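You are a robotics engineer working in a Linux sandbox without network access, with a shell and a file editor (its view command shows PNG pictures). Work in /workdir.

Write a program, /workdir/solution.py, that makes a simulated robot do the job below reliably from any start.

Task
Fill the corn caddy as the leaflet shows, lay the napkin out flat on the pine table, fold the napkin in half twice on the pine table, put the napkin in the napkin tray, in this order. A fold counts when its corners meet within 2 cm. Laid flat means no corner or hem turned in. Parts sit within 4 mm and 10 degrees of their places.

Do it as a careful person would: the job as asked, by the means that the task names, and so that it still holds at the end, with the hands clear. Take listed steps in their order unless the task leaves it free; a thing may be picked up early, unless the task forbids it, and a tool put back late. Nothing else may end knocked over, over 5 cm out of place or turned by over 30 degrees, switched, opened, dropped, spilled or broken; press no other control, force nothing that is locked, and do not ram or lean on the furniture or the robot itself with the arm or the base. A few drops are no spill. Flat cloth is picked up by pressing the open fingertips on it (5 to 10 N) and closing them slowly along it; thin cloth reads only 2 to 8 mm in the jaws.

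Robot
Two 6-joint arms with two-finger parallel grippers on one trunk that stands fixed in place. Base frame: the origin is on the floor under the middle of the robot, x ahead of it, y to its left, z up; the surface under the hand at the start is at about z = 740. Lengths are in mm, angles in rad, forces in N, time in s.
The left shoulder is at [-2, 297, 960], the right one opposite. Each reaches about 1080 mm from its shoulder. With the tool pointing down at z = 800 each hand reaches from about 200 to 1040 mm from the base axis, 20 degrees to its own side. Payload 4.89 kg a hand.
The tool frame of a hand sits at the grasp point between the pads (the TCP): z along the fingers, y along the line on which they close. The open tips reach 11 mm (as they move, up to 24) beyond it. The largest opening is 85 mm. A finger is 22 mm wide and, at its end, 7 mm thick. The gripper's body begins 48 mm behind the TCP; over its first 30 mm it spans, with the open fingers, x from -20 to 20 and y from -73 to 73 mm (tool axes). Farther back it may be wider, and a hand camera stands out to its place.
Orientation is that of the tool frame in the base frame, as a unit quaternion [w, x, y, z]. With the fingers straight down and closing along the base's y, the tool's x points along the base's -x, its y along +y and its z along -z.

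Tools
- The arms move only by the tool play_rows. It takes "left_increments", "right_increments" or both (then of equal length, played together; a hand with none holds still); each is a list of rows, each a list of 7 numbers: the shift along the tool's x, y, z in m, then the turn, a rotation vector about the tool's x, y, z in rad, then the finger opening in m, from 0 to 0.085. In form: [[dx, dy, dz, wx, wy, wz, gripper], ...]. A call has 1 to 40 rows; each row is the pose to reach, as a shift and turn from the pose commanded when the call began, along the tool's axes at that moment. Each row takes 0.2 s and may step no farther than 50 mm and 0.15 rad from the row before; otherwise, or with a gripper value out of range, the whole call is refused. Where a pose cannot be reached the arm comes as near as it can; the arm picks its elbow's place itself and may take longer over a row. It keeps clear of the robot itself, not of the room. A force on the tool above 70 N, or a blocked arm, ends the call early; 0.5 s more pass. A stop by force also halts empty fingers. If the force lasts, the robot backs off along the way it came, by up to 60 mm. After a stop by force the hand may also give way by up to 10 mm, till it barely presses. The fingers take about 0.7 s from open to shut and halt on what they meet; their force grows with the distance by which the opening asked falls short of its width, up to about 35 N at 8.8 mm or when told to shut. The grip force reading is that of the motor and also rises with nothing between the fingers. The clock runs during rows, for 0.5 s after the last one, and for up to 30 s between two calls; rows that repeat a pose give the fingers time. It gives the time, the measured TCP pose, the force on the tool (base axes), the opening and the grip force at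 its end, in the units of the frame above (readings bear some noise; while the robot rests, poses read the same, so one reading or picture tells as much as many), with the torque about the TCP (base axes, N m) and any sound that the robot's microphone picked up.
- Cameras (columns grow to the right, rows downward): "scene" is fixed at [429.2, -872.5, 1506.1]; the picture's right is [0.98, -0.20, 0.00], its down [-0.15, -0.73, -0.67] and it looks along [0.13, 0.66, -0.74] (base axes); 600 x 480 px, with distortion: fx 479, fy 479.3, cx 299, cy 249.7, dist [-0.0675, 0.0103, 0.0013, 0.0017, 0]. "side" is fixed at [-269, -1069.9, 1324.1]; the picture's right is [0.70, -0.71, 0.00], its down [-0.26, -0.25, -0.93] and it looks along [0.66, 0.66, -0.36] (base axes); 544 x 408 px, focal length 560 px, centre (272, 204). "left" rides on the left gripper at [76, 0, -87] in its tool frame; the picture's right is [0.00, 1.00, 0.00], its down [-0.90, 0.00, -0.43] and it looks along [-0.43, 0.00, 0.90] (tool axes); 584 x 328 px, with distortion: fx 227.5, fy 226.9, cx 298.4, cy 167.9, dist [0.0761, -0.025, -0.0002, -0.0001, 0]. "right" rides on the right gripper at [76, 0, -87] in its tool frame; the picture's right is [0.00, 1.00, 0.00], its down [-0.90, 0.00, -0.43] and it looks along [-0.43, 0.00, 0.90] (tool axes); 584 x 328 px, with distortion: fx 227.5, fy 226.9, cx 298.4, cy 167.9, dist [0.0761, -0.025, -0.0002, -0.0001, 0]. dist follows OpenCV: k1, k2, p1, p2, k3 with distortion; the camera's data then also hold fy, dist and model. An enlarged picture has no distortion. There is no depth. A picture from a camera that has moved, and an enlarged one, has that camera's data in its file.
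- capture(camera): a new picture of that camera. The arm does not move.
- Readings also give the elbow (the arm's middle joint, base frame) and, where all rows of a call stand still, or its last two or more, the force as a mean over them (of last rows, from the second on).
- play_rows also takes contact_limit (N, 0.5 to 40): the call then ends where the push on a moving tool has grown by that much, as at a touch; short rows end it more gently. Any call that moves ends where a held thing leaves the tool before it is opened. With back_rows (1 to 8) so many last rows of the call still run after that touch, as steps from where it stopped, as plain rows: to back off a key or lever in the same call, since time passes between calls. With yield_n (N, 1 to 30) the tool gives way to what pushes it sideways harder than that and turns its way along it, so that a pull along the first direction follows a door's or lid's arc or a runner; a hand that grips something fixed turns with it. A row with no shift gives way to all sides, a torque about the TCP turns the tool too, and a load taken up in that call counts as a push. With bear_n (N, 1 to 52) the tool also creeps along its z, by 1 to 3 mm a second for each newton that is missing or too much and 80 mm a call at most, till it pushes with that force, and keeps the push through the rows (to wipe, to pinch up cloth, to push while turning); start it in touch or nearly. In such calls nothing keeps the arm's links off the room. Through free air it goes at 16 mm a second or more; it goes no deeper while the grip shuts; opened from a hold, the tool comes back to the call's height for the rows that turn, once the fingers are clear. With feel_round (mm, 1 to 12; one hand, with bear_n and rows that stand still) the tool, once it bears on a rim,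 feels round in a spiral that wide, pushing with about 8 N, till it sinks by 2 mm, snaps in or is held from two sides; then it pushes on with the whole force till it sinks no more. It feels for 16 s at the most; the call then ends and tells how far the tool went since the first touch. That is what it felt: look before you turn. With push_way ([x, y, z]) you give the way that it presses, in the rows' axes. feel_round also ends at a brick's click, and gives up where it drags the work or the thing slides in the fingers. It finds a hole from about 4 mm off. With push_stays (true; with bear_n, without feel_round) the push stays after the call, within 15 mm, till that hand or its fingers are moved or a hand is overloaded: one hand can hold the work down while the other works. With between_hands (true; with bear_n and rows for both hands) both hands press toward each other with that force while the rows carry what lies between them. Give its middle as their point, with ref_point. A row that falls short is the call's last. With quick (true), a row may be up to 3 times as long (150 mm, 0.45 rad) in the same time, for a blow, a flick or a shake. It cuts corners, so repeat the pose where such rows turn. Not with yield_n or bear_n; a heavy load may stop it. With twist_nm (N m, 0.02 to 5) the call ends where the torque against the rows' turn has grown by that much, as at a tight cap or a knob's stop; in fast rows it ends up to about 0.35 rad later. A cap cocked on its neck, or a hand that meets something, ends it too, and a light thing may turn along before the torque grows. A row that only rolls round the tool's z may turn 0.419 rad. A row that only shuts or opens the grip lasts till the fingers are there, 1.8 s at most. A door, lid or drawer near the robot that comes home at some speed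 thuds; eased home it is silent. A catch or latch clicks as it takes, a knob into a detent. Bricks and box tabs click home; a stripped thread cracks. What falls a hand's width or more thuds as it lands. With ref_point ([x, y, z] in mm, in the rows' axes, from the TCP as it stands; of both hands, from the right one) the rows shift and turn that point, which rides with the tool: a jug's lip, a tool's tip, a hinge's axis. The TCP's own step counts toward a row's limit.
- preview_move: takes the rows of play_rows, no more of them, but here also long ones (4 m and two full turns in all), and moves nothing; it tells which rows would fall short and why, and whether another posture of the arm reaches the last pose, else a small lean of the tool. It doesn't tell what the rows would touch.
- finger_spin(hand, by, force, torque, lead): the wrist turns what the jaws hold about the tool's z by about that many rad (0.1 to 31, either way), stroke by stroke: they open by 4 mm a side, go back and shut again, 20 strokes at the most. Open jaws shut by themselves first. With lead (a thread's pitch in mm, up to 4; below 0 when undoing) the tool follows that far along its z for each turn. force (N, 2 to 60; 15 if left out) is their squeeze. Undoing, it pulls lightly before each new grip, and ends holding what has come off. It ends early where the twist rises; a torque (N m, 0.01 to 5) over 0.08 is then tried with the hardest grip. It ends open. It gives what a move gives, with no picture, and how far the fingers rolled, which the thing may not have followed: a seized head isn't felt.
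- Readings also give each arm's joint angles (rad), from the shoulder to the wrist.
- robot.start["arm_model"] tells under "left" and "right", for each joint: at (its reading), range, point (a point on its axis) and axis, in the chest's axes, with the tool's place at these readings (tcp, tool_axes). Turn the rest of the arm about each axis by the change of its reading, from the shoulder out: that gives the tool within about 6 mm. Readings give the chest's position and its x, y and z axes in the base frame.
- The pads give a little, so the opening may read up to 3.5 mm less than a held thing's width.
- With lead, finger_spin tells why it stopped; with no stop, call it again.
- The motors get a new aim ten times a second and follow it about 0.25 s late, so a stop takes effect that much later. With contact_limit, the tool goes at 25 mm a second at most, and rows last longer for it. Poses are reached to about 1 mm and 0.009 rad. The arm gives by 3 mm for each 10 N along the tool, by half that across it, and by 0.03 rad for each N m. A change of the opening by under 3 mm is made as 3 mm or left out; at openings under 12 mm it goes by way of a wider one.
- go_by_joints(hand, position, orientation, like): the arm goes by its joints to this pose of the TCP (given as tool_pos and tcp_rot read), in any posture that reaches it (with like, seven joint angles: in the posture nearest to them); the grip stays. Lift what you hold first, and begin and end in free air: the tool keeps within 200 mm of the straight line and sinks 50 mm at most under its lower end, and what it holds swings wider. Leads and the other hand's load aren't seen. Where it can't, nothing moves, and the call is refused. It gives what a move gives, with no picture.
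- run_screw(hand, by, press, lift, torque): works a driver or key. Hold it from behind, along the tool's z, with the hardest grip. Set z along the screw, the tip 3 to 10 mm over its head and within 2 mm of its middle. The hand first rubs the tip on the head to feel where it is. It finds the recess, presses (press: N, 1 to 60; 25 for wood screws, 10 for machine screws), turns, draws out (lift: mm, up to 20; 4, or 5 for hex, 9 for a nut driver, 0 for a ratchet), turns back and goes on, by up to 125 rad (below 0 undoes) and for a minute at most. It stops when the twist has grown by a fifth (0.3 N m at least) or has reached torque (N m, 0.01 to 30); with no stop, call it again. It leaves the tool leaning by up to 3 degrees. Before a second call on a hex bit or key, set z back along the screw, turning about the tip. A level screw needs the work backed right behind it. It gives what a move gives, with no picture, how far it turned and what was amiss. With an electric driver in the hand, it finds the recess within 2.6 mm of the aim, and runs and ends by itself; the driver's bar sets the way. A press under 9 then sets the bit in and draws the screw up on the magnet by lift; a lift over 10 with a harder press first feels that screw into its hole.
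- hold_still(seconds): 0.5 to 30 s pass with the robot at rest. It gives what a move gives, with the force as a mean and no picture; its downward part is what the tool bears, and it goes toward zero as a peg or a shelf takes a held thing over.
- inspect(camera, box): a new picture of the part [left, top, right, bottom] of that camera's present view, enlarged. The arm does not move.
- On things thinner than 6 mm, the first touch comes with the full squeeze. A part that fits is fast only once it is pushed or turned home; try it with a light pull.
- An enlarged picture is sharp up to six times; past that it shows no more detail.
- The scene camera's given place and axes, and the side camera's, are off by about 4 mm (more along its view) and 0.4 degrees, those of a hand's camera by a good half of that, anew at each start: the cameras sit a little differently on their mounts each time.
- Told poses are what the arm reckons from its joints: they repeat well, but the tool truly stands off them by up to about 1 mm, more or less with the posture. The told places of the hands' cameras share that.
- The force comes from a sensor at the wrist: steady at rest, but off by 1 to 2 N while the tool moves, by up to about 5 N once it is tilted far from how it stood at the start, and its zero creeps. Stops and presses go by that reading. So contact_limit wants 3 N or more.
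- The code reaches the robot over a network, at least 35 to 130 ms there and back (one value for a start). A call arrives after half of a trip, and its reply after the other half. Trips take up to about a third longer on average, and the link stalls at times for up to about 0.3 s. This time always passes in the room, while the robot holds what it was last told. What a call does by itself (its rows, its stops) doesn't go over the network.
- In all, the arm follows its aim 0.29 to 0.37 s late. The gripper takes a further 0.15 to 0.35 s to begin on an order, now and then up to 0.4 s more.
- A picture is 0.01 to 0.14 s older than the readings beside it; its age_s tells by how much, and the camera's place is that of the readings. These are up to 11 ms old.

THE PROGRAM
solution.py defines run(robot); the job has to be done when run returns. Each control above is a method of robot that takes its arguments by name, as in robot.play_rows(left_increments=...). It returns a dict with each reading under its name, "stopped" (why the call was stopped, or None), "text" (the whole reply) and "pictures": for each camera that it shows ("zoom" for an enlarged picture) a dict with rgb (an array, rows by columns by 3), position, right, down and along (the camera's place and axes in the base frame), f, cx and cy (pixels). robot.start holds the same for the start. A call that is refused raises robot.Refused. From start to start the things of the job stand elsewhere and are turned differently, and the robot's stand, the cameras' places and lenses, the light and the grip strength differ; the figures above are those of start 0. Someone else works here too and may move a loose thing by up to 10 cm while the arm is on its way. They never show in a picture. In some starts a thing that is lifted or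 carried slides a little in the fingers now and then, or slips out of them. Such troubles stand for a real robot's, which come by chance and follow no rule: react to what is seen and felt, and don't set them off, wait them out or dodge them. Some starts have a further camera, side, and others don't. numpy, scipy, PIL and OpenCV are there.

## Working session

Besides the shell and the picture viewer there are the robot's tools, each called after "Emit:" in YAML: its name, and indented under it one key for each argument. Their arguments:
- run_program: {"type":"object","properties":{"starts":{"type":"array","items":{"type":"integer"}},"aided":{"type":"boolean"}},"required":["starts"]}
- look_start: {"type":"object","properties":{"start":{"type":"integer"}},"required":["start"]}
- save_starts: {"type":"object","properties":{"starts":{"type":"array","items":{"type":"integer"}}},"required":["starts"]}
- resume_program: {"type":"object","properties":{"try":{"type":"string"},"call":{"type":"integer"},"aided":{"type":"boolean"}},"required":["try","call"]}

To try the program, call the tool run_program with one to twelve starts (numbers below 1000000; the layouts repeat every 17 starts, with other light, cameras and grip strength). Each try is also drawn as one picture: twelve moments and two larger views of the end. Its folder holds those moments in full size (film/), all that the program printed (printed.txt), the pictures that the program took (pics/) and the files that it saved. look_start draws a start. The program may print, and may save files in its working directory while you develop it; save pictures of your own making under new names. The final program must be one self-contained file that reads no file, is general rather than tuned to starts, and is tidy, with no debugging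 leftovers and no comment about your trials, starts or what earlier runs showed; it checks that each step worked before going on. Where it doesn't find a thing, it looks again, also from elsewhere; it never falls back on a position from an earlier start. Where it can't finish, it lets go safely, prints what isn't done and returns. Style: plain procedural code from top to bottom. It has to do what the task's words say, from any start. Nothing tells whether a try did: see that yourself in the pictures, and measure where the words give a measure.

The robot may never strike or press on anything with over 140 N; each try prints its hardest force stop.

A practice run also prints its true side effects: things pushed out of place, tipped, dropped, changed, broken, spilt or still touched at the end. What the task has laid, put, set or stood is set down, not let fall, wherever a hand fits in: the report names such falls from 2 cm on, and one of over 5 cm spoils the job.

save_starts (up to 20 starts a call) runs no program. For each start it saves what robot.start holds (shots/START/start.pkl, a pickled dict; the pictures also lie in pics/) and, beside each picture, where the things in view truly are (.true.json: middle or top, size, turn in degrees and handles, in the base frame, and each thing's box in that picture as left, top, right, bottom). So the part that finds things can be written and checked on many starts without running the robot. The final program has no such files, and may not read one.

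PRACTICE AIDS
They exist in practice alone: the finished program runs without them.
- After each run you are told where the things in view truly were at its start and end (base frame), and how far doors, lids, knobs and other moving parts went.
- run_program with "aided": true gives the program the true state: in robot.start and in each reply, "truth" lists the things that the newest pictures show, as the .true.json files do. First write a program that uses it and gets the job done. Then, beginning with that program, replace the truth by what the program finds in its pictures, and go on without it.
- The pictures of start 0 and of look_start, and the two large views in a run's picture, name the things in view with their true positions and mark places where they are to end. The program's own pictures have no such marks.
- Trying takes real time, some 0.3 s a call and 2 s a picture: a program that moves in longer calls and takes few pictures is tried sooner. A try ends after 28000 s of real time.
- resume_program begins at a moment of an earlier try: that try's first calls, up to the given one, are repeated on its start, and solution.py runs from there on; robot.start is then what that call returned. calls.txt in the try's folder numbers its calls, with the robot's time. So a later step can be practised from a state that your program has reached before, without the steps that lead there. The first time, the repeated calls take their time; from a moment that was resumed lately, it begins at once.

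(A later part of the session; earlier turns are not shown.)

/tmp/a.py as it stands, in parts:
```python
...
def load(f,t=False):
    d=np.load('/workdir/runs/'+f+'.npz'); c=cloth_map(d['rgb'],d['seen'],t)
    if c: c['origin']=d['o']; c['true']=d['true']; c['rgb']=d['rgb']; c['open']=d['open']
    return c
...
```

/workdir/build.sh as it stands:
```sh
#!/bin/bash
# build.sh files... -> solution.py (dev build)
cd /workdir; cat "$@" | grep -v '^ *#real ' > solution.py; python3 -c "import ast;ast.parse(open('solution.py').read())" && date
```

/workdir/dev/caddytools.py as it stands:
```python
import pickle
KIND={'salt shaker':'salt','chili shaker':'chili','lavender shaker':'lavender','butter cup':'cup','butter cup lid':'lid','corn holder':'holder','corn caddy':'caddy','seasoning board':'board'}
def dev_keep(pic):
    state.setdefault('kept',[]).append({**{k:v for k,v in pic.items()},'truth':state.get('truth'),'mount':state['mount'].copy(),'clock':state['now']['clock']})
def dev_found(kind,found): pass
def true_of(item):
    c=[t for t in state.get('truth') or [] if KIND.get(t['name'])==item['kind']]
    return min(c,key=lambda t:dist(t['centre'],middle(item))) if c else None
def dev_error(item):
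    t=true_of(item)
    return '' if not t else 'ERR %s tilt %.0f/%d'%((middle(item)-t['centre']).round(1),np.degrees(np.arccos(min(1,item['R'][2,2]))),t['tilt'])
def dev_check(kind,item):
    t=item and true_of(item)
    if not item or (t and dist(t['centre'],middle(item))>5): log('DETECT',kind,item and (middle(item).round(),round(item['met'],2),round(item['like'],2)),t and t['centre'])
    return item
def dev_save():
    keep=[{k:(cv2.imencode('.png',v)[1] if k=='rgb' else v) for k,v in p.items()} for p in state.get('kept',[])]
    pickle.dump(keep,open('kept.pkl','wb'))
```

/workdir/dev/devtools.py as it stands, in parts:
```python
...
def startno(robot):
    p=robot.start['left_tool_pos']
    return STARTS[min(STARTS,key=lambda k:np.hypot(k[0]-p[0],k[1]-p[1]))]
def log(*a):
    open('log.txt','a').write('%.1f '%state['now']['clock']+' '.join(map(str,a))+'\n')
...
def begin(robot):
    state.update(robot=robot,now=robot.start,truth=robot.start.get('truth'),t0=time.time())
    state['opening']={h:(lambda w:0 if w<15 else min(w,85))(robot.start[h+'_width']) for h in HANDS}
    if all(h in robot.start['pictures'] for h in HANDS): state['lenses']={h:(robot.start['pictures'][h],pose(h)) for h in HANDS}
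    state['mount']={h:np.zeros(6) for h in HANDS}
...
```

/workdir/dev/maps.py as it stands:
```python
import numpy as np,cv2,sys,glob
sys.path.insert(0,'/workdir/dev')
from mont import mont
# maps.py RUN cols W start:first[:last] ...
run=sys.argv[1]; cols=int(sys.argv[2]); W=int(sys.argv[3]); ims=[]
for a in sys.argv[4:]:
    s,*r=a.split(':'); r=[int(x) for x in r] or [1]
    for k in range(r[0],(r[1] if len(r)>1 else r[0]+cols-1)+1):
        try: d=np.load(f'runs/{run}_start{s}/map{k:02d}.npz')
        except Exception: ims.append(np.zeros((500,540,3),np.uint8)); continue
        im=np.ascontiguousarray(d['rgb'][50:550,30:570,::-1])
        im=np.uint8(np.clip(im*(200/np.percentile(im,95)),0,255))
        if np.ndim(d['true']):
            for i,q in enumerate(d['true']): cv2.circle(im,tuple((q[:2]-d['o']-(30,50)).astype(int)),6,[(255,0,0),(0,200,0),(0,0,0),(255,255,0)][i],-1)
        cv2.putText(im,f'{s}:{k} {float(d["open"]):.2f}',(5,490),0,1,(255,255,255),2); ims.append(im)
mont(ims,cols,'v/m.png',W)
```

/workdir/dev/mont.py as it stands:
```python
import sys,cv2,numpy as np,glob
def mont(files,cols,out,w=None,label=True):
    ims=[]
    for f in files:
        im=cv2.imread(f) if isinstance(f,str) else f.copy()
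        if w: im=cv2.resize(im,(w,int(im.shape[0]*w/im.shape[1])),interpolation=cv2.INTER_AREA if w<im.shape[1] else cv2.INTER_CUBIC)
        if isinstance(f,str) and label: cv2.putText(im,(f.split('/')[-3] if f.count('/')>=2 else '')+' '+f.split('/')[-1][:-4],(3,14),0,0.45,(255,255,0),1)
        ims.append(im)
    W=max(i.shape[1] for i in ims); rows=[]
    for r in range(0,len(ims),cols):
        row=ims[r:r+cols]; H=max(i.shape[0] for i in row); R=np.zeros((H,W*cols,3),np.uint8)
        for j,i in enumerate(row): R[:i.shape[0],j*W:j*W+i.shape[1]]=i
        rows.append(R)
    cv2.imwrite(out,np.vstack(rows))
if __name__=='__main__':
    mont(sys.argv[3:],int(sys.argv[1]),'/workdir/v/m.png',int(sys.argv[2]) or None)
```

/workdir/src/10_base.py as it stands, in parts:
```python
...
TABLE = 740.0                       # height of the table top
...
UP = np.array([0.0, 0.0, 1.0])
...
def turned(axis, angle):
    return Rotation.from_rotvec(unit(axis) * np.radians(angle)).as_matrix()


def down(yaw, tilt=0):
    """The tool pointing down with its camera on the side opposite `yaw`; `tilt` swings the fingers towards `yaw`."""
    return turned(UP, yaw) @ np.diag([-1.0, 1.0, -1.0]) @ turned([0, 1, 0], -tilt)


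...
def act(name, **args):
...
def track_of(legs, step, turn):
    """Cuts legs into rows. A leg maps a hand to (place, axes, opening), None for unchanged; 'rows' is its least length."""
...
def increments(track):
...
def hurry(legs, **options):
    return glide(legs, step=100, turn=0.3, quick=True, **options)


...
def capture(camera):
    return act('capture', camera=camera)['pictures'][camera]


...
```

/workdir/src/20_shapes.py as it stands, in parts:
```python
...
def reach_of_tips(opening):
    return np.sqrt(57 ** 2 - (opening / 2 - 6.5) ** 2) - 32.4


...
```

View /workdir/v/m.png

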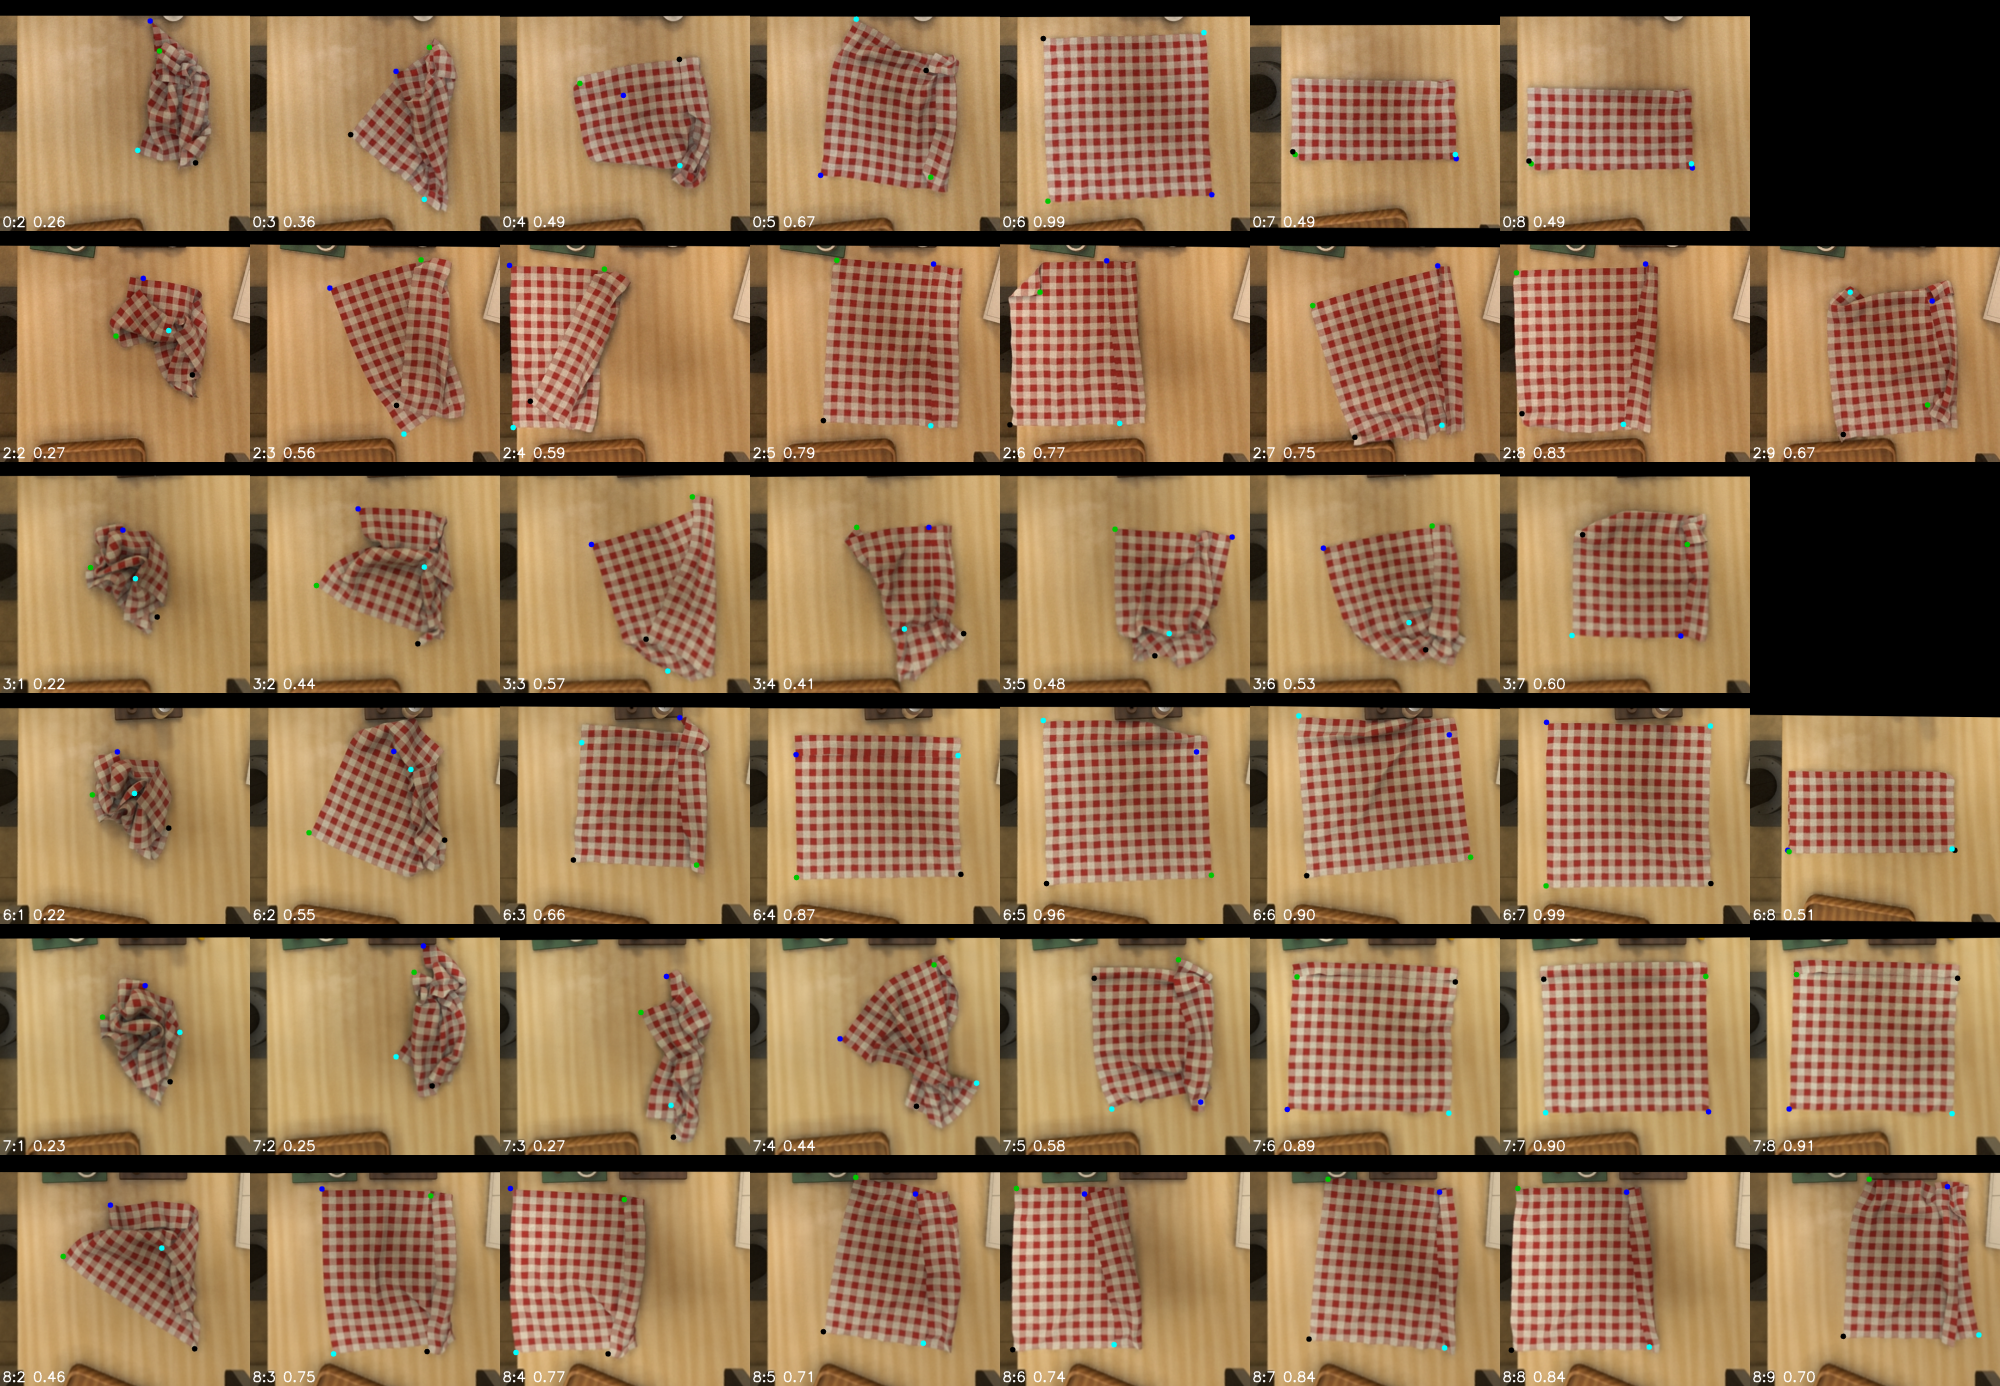

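```bash
cd /workdir; cat dev/kin.py | head -60; grep -n -B3 -A3 "70 N" runs/044_start{2,8,11,13}/log.txt | cut -c1-200; sed -n 45,52p runs/044_start2/calls.txt | cut -c1-400
```

```text
def arm_pose(hand, q):
    m = S['model'][hand]
    R, t, pts, axes = np.eye(3), np.zeros(3), [], []
    for i in (0, 1, 3, 4, 5, 6):
        a = np.array(m['axis'][i]); a = a / np.linalg.norm(a); p = np.array(m['point'][i])
        pts.append(R @ p + t); axes.append(R @ a)
        Ri = cv2.Rodrigues(a * (q[i] - m['at'][i]))[0]
        t = t + R @ (p - Ri @ p); R = R @ Ri
    c = S['chest']
    return R @ np.array(m['tcp']) + t + c, R @ np.array(m['tool_axes']).T, np.array(pts) + c, np.array(axes)
def solve(hand, q, p, R, n=12):
    q = np.array(q, float)
    for _ in range(n):
        pc, Rc, pts, axes = arm_pose(hand, q)
        e = np.r_[(p - pc) / 300, cv2.Rodrigues(R @ Rc.T)[0].ravel()]
        if np.abs(e).max() < 2e-3: return q, True
        J = np.vstack([np.cross(axes, pc - pts).T / 300, axes.T])
        dq = J.T @ np.linalg.solve(J @ J.T + 1e-4 * np.eye(6), e)
        q[[0, 1, 3, 4, 5, 6]] += dq * min(1, 0.4 / np.abs(dq).max())
    return q, False
def follow(hand, q, way):
    p0, R0, _, _ = arm_pose(hand, q); out=[]
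    for p, R in way:
        p=np.array(p,float)
        w = Rot.from_matrix(R0.T @ R).as_rotvec(); n = max(1, int(np.linalg.norm(w) / .15), int(np.linalg.norm(p - p0) / 50)); ok=True; mx=0
        for i in range(1, n + 1):
            q2, o = solve(hand, q, p0 + (p - p0) * i / n, R0 @ Rot.from_rotvec(w * i / n).as_matrix()); ok&=o; mx=max(mx,np.abs(q2-q).max()); q=q2
        out.append((q.copy(),ok,mx)); p0,R0=p,R
    return out
runs/044_start2/log.txt-18-114.4 VIEW 4=0.58    real 780
runs/044_start2/log.txt-19-114.4 PASS (array([ 1., -0.]), True, False)
runs/044_start2/log.txt-20-124.4 pinch 0 [[394,73,765],[387,-247,766]] [1.5, 0.0]
runs/044_start2/log.txt:21:131.5 stopped play_rows stopped in row 11 (right hand): the force on the tool passed its limit at 70 N (the readin
runs/044_start2/log.txt-22-132.4 pinch 1 [[394,72,766],[392,-244,766]] [1.5, 9.9]
runs/044_start2/log.txt-23-134.0 lifted [[394,72,795],[391,-244,796]] [1.5, 9.9]
runs/044_start2/log.txt-24-146.8 VIEW 5=0.79    real 1062
--
runs/044_start8/log.txt-17-104.3 PASS (array([ 1., -0.]), True, False)
runs/044_start8/log.txt-18-116.3 pinch 0 [[392,50,765],[387,-269,766]] [1.7, 0.0]
runs/044_start8/log.txt-19-126.7 pinch 1 [[391,51,765],[390,-265,765]] [1.7, 0.0]
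runs/044_start8/log.txt:20:132.3 stopped play_rows stopped in row 9 (right hand): the force on the tool passed its limit at 70 N (the reading
runs/044_start8/log.txt-21-133.8 pinch 2 [[391,50,769],[395,-261,768]] [1.7, 2.0]
runs/044_start8/log.txt-22-147.4 VIEW 5=0.71    real 887
runs/044_start8/log.txt-23-147.4 TURN False
--
runs/044_start11/log.txt-13-87.5 VIEW 3=0.84    real 546
runs/044_start11/log.txt-14-87.5 PASS (array([1., 0.]), True, False)
runs/044_start11/log.txt-15-115.5 pinch 0 [[366,150,766],[380,-169,765]] [0.0, 0.0]
runs/044_start11/log.txt:16:123.0 stopped play_rows stopped in row 11 (left hand): the force on the tool passed its limit at 70 N (the reading
runs/044_start11/log.txt-17-123.8 pinch 1 [[371,145,766],[384,-165,766]] [1.9, 1.9]
runs/044_start11/log.txt-18-134.9 VIEW 4=0.77    real 793
runs/044_start11/log.txt-19-143.6 VIEW 5=0.99 (1.00) f1/4 z [1,4,1,1] real 847
--
runs/044_start13/log.txt-26-160.2 VIEW 6=0.66    real 1144
runs/044_start13/log.txt-27-160.2 PASS (array([-0.,  1.]), False, False)
runs/044_start13/log.txt-28-171.8 pinch 0 [[472,-165,766],[267,-177,766]] [1.8, 0.0]
runs/044_start13/log.txt:29:177.2 stopped play_rows stopped in row 5 (right hand): the force on the tool passed its limit at 70 N (the reading
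runs/044_start13/log.txt-30-178.9 pinch 1 [[472,-165,766],[272,-171,766]] [1.8, 2.1]
runs/044_start13/log.txt-31-184.9 stopped play_rows stopped in row 2 (right hand): the force on the tool changed by as much as was asked; the 
runs/044_start13/log.txt-32-195.5 VIEW 7=0.83    real 1405
45 96.5 s play_rows
46 96.7 s inspect
47 99.0 s play_rows
48 104.1 s play_rows
49 105.7 s play_rows
50 107.0 s play_rows
51 107.1 s inspect
52 108.1 s play_rows
```

```bash
cd /workdir; python3 dev/maps.py 044 8 250 10:2 11:1 12:2 13:2 14:1 16:2; ls runs/044_start2
```

```text
calls.txt
film
film.png
log.txt
map01.npz
map02.npz
map03.npz
map04.npz
map05.npz
map06.npz
map07.npz
map08.npz
map09.npz
p01_under.jpg
p02_faces.jpg
p03_under.jpg
p04_faces.jpg
p05_under.jpg
p06_faces.jpg
pics
printed.txt
solution.py
```

View /workdir/v/m.png

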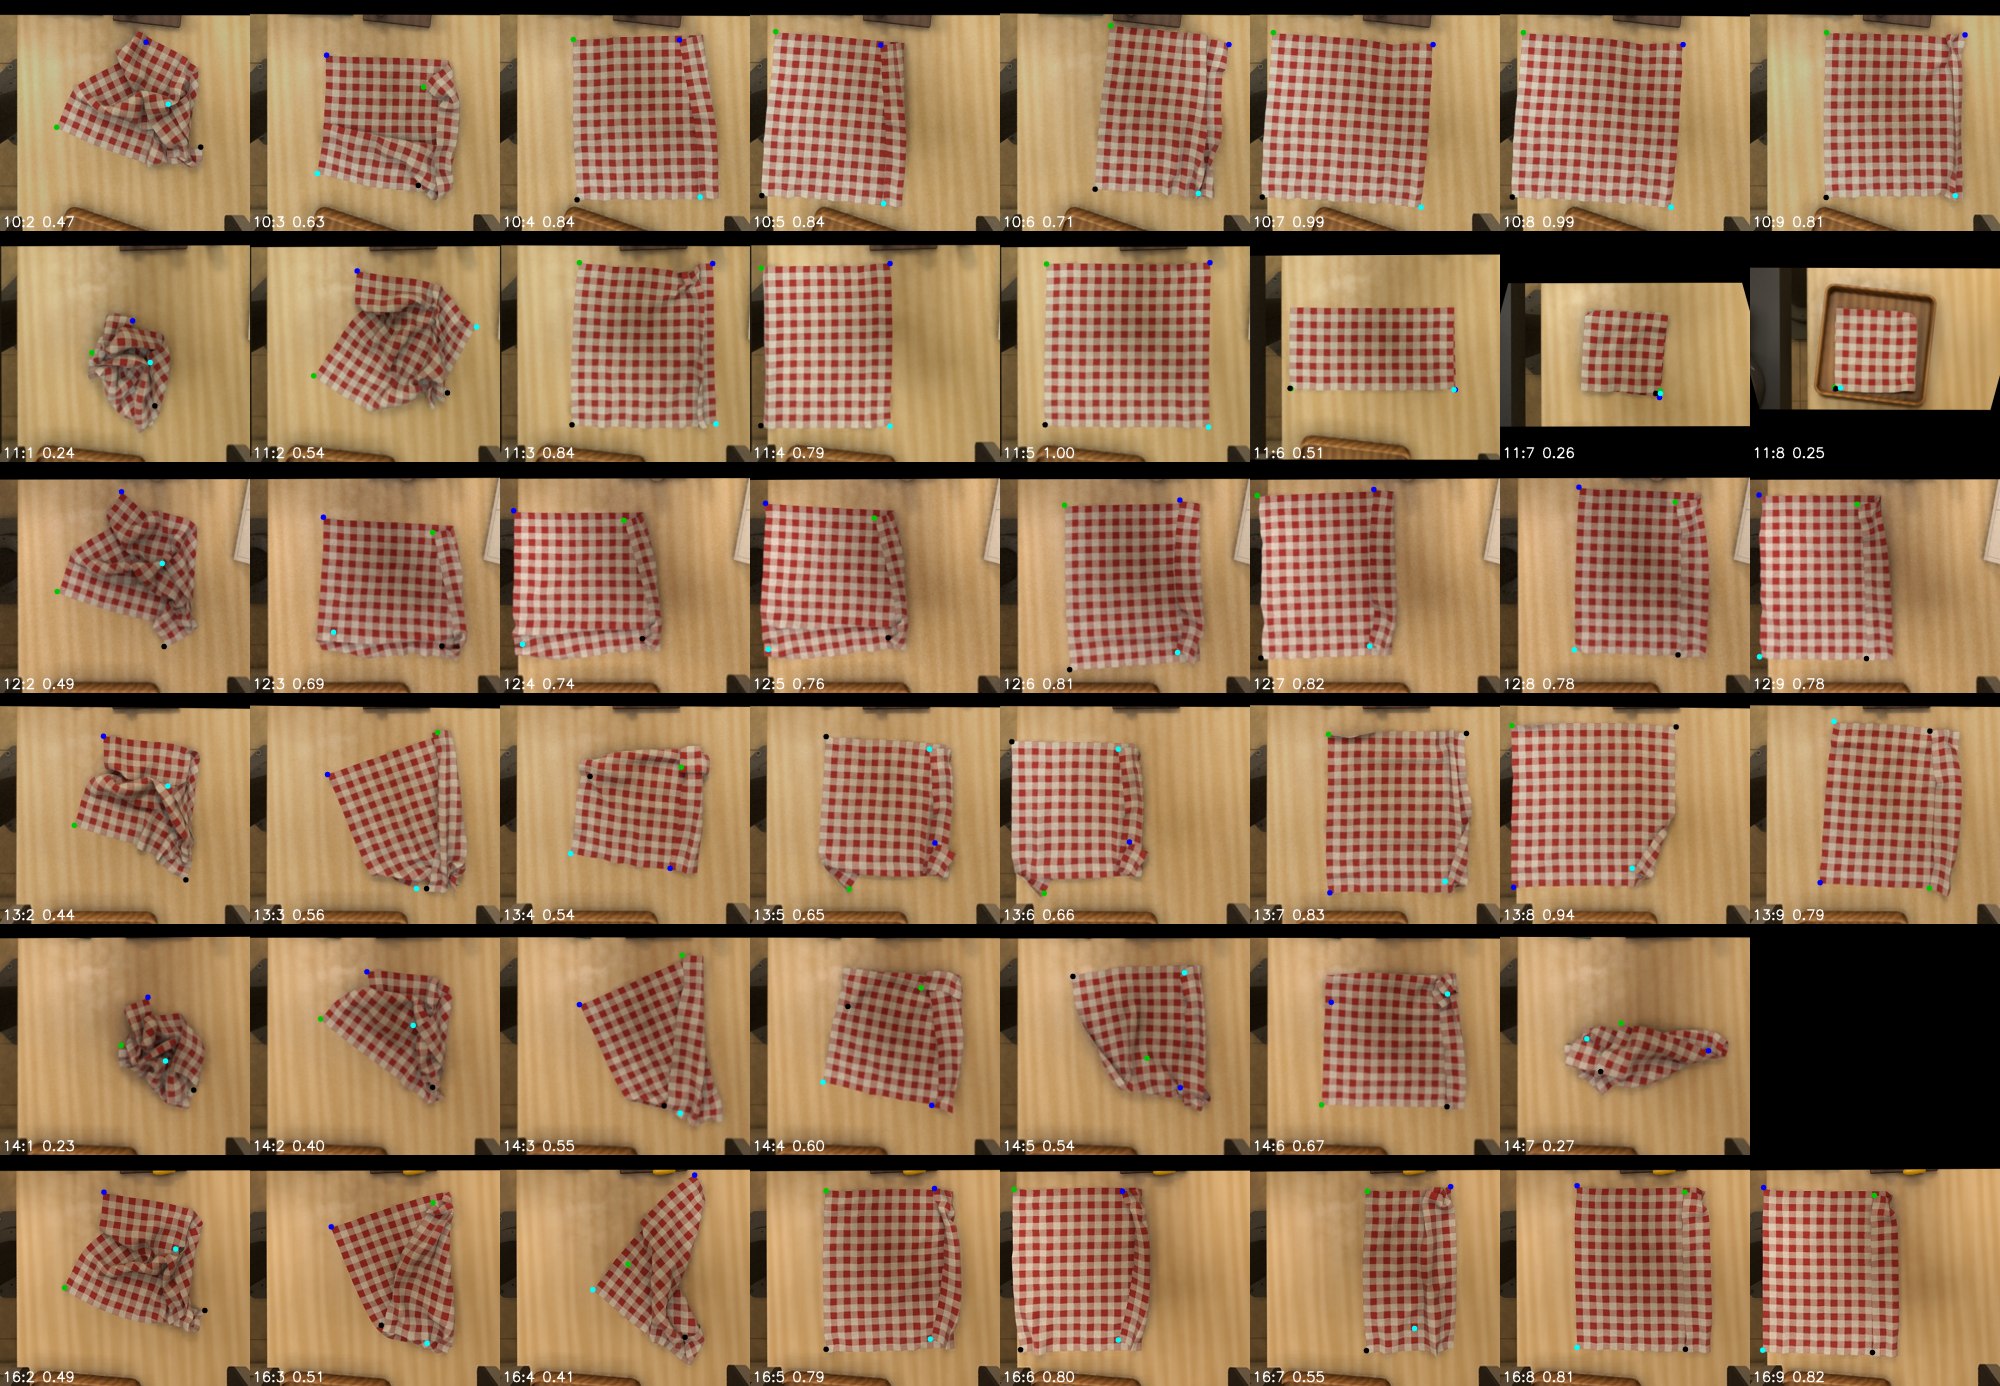

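```bash
cd /workdir; nproc; python3 - <<'E'
import pickle
s=pickle.load(open('/workdir/shots/10/start.pkl','rb'))
import numpy as np
np.set_printoptions(precision=2,suppress=True)
m=s['arm_model']['right']
for k in m: print(k,np.array(m[k]))
print(s['chest position'] if 'chest position' in s else s.keys())
E
cat > dev/r1.py <<'E'
def run(robot):
    begin(robot); no=startno(robot); E={10:253,16:303,2:353}[no]
    def P(hand,y,lean,side=0,flip=False,x=-12,z=TABLE-37):
        s=1 if hand=='left' else -1
        R=turned([1,0,0],s*side)@turned([0,1,0],-lean)@down(-s*90+180*flip)
        tip=np.array([E+x,y,z]); n=R[:,1]*np.sign(R[0,1])
        return tip+n*42.5-R[:,2]*reach_of_tips(85),R,85
    hurry([{'left':([E+100,200,900],down(-90),85),'right':([E+100,-150,900],down(90),85)}])
    for lean,side in ((32,0),(24,0),(18,0),(32,-15),(32,-30),(24,-20),(24,20)):
        out=[]
        for y in (-120,-160,-200,-230,-260,-280):
            g=P('right',y,lean,side)
            r=act('preview_move',**increments(track_of([{'right':(g[0]+60*UP,down(90))},{'right':g}],4000,7)))
            out.append(r.get('right hand would fall short'))
            if out[-1] and not any(out[:-1]): log(y,r['text'][:500])
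        log('R',lean,side,[bool(o) for o in out])
    for y in (-120,-160,-200,-230,-260):
        g=P('right',y,32,0,False,-60,TABLE+0)
    scene_pic=capture('scene')
E
./build.sh src/*.py dev/devtools.py dev/caddytools.py dev/r1.py
```

```text
2
at [-0.34 -0.26  0.    2.    1.74  1.57 -0.34]
range [[-2.97  2.97]
 [-1.66  1.95]
 [ 0.    0.  ]
 [ 0.03  2.86]
 [-1.15  4.76]
 [-2.97  2.97]
 [-3.05  3.05]]
point [[  60.  -420.     0. ]
 [ 105.9 -289.9    0. ]
 [ 105.9 -289.9    0. ]
 [ -39.5 -377.5  411.1]
 [ 324.9 -506.1  345.3]
 [ 367.2 -386.3  345.3]
 [ 461.5 -419.6  245.2]]
axis [[ 0.    0.    1.  ]
 [ 0.33  0.94  0.  ]
 [ 0.    0.    0.  ]
 [ 0.33  0.94  0.  ]
 [-0.33 -0.94  0.  ]
 [-0.94  0.33  0.  ]
 [-0.   -0.   -1.  ]]
slides [False False False False False False False]
tcp [ 461.4 -419.6  103.2]
tool_axes [[-1. -0.  0.]
 [-0.  1. -0.]
 [-0. -0. -1.]]
[0.1, -0.1, 959.9]
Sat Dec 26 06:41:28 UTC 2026
```

Emit:
run_program:
  starts: [10,16]
  aided: true

```text
start 10: the program ran to its end; ended at 6 s after 44 calls; force stops 0; side effects: none; picture: runs/045_start10/film.png
truly, at the start (base frame, mm): corn caddy middle [369.0, -424.0, 756.0], turned -89.0 degrees; salt shaker middle [605.0, -366.0, 784.0], turned 150.0 degrees; chili shaker middle [678.0, -463.0, 772.0], turned -117.0 degrees; lavender shaker middle [599.0, -581.0, 757.0], turned 6.0 degrees; butter cup middle [552.0, -458.0, 772.0], turned 149.0 degrees; butter cup lid middle [502.0, -385.0, 764.0], turned -84.0 degrees; corn holder middle [462.0, -602.0, 749.0], turned 146.0 degrees; corn holder middle [563.0, -562.0, 749.0], turned 127.0 degrees; napkin middle [580.0, -84.0, 763.0], its own corners [[577.0, -181.0, 741.0], [503.0, -107.0, 741.0], [643.0, 3.0, 741.0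], [589.0, -79.0, 803.0]], 22% lying open; pine table top [648.0, -290.0, 740.0], turned 90.0 degrees; napkin tray top [435.0, 234.0, 746.0], turned -71.0 degrees; seasoning board middle [542.0, -417.0, 758.0], turned -84.0 degrees; napkin tray middle [435.0, 234.0, 755.0], turned -71.0 degrees
truly, at the end (base frame, mm): corn caddy middle [369.0, -424.0, 756.0], turned -89.0 degrees; salt shaker middle [605.0, -366.0, 784.0], turned 150.0 degrees; chili shaker middle [678.0, -463.0, 772.0], turned -117.0 degrees; lavender shaker middle [599.0, -581.0, 757.0], turned 6.0 degrees; butter cup middle [552.0, -458.0, 772.0], turned 149.0 degrees; butter cup lid middle [502.0, -385.0, 764.0], turned -84.0 degrees; corn holder middle [462.0, -602.0, 749.0], turned 146.0 degrees; corn holder middle [563.0, -562.0, 749.0], turned 127.0 degrees; napkin middle [580.0, -84.0, 763.0], its own corners [[577.0, -181.0, 741.0], [503.0, -107.0, 741.0], [643.0, 3.0, 741.0], [589.0, -79.0, 803.0]], 22% lying open; pine table top [648.0, -290.0, 740.0], turned 90.0 degrees; napkin tray top [435.0, 234.0, 746.0], turned -71.0 degrees; napkin tray middle [435.0, 234.0, 755.0], turned -71.0 degrees; seasoning board middle [542.0, -417.0, 758.0], turned -84.0 degrees

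start 16: the program ran to its end; ended at 5 s after 44 calls; force stops 0; side effects: none; picture: runs/045_start16/film.png
truly, at the start (base frame, mm): corn caddy middle [394.0, -413.0, 756.0], turned -86.0 degrees; salt shaker middle [685.0, -452.0, 772.0], turned -47.0 degrees; chili shaker middle [535.0, -577.0, 772.0], turned -37.0 degrees; lavender shaker middle [566.0, -461.0, 784.0], turned 82.0 degrees; butter cup middle [720.0, -371.0, 760.0], turned 39.0 degrees; butter cup lid middle [535.0, -362.0, 764.0], turned 133.0 degrees; corn holder middle [627.0, -307.0, 761.0], turned -101.0 degrees; corn holder middle [610.0, -452.0, 761.0], turned -175.0 degrees; napkin middle [498.0, -70.0, 762.0], its own corners [[470.0, -162.0, 741.0], [439.0, -85.0, 741.0], [588.0, -22.0, 742.0], [530.0, -66.0, 787.0]], 22% lying open; pine table top [698.0, -290.0, 740.0], turned 90.0 degrees; napkin tray top [442.0, 249.0, 746.0], turned -85.0 degrees; seasoning board middle [593.0, -417.0, 758.0], turned -92.0 degrees; napkin tray middle [442.0, 249.0, 755.0], turned -85.0 degrees
truly, at the end (base frame, mm): corn caddy middle [394.0, -413.0, 756.0], turned -86.0 degrees; salt shaker middle [685.0, -452.0, 772.0], turned -47.0 degrees; chili shaker middle [535.0, -577.0, 772.0], turned -37.0 degrees; lavender shaker middle [566.0, -461.0, 784.0], turned 82.0 degrees; butter cup middle [720.0, -371.0, 760.0], turned 39.0 degrees; butter cup lid middle [535.0, -362.0, 764.0], turned 133.0 degrees; corn holder middle [627.0, -307.0, 761.0], turned -101.0 degrees; corn holder middle [610.0, -452.0, 761.0], turned -175.0 degrees; napkin middle [498.0, -70.0, 762.0], its own corners [[470.0, -162.0, 741.0], [439.0, -85.0, 741.0], [588.0, -22.0, 742.0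], [530.0, -66.0, 787.0]], 22% lying open; pine table top [698.0, -290.0, 740.0], turned 90.0 degrees; napkin tray top [442.0, 249.0, 746.0], turned -85.0 degrees; napkin tray middle [442.0, 249.0, 755.0], turned -85.0 degrees; seasoning board middle [593.0, -417.0, 758.0], turned -92.0 degrees
```

```bash
cd /workdir; cat runs/045_start10/log.txt | cut -c1-500; grep "^[0-9.]* R" runs/045_start16/log.txt
```

```text
2.1 -200 right hand would fall short: row 2 (row 2: the arm would meet the robot's body; short by 41.0 mm and 0.384 rad; no clear posture reaches the last pose from here; it does with the tool turned by [-0.227, 0.0, -0.14] rad about the base axes)
2.1 R 32 0 [False, False, True, True, True, True]
2.1 -200 right hand would fall short: row 2 (row 2: the arm would meet the robot's body; short by 35.0 mm and 0.244 rad; no clear posture reaches the last pose from here; it does with the tool turned by [-0.244, 0.0, -0.105] rad about the base axes)
2.1 R 24 0 [False, False, True, True, True, True]
2.1 -200 right hand would fall short: row 2 (row 2: the arm would meet the robot's body; short by 29.0 mm and 0.157 rad; no clear posture reaches the last pose from here; it does with the tool turned by [-0.175, -0.192, -0.052] rad about the base axes)
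2.1 R 18 0 [False, False, True, True, True, True]
2.1 -120 right hand would fall short: row 2 (row 2: the arm would meet the robot's body; short by 10.0 mm and 0.105 rad; no clear posture reaches the last pose from here; it does with the tool turned by [-0.227, 0.035, -0.14] rad about the base axes)
2.1 R 32 -15 [True, True, True, True, True, True]
2.1 -120 right hand would fall short: row 2 (row 2: the arm would meet the robot's body; short by 35.0 mm and 0.454 rad; another posture of the arm reaches the last pose)
2.1 R 32 -30 [True, True, True, True, True, True]
2.1 -120 right hand would fall short: row 2 (row 2: the arm would meet the robot's body; short by 16.0 mm and 0.14 rad; no clear posture reaches the last pose from here; it does with the tool turned by [-0.244, 0.035, -0.105] rad about the base axes)
2.1 R 24 -20 [True, True, True, True, True, True]
2.1 -260 right hand would fall short: row 2 (row 2: the arm would meet the robot's body; short by 52.0 mm and 0.471 rad; no clear posture reaches the last pose from here; it does with the tool turned by [-0.175, -0.192, 0.0] rad about the base axes)
2.1 R 24 20 [False, False, False, False, True, True]
2.7 R 32 0 [False, False, True, True, True, True]
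2.7 R 24 0 [False, False, False, True, True, True]
2.7 R 18 0 [False, False, False, True, True, True]
2.7 R 32 -15 [False, True, True, True, True, True]
2.7 R 32 -30 [True, True, True, True, True, True]
2.7 R 24 -20 [False, True, True, True, True, True]
2.7 R 24 20 [False, False, False, False, False, True]
```

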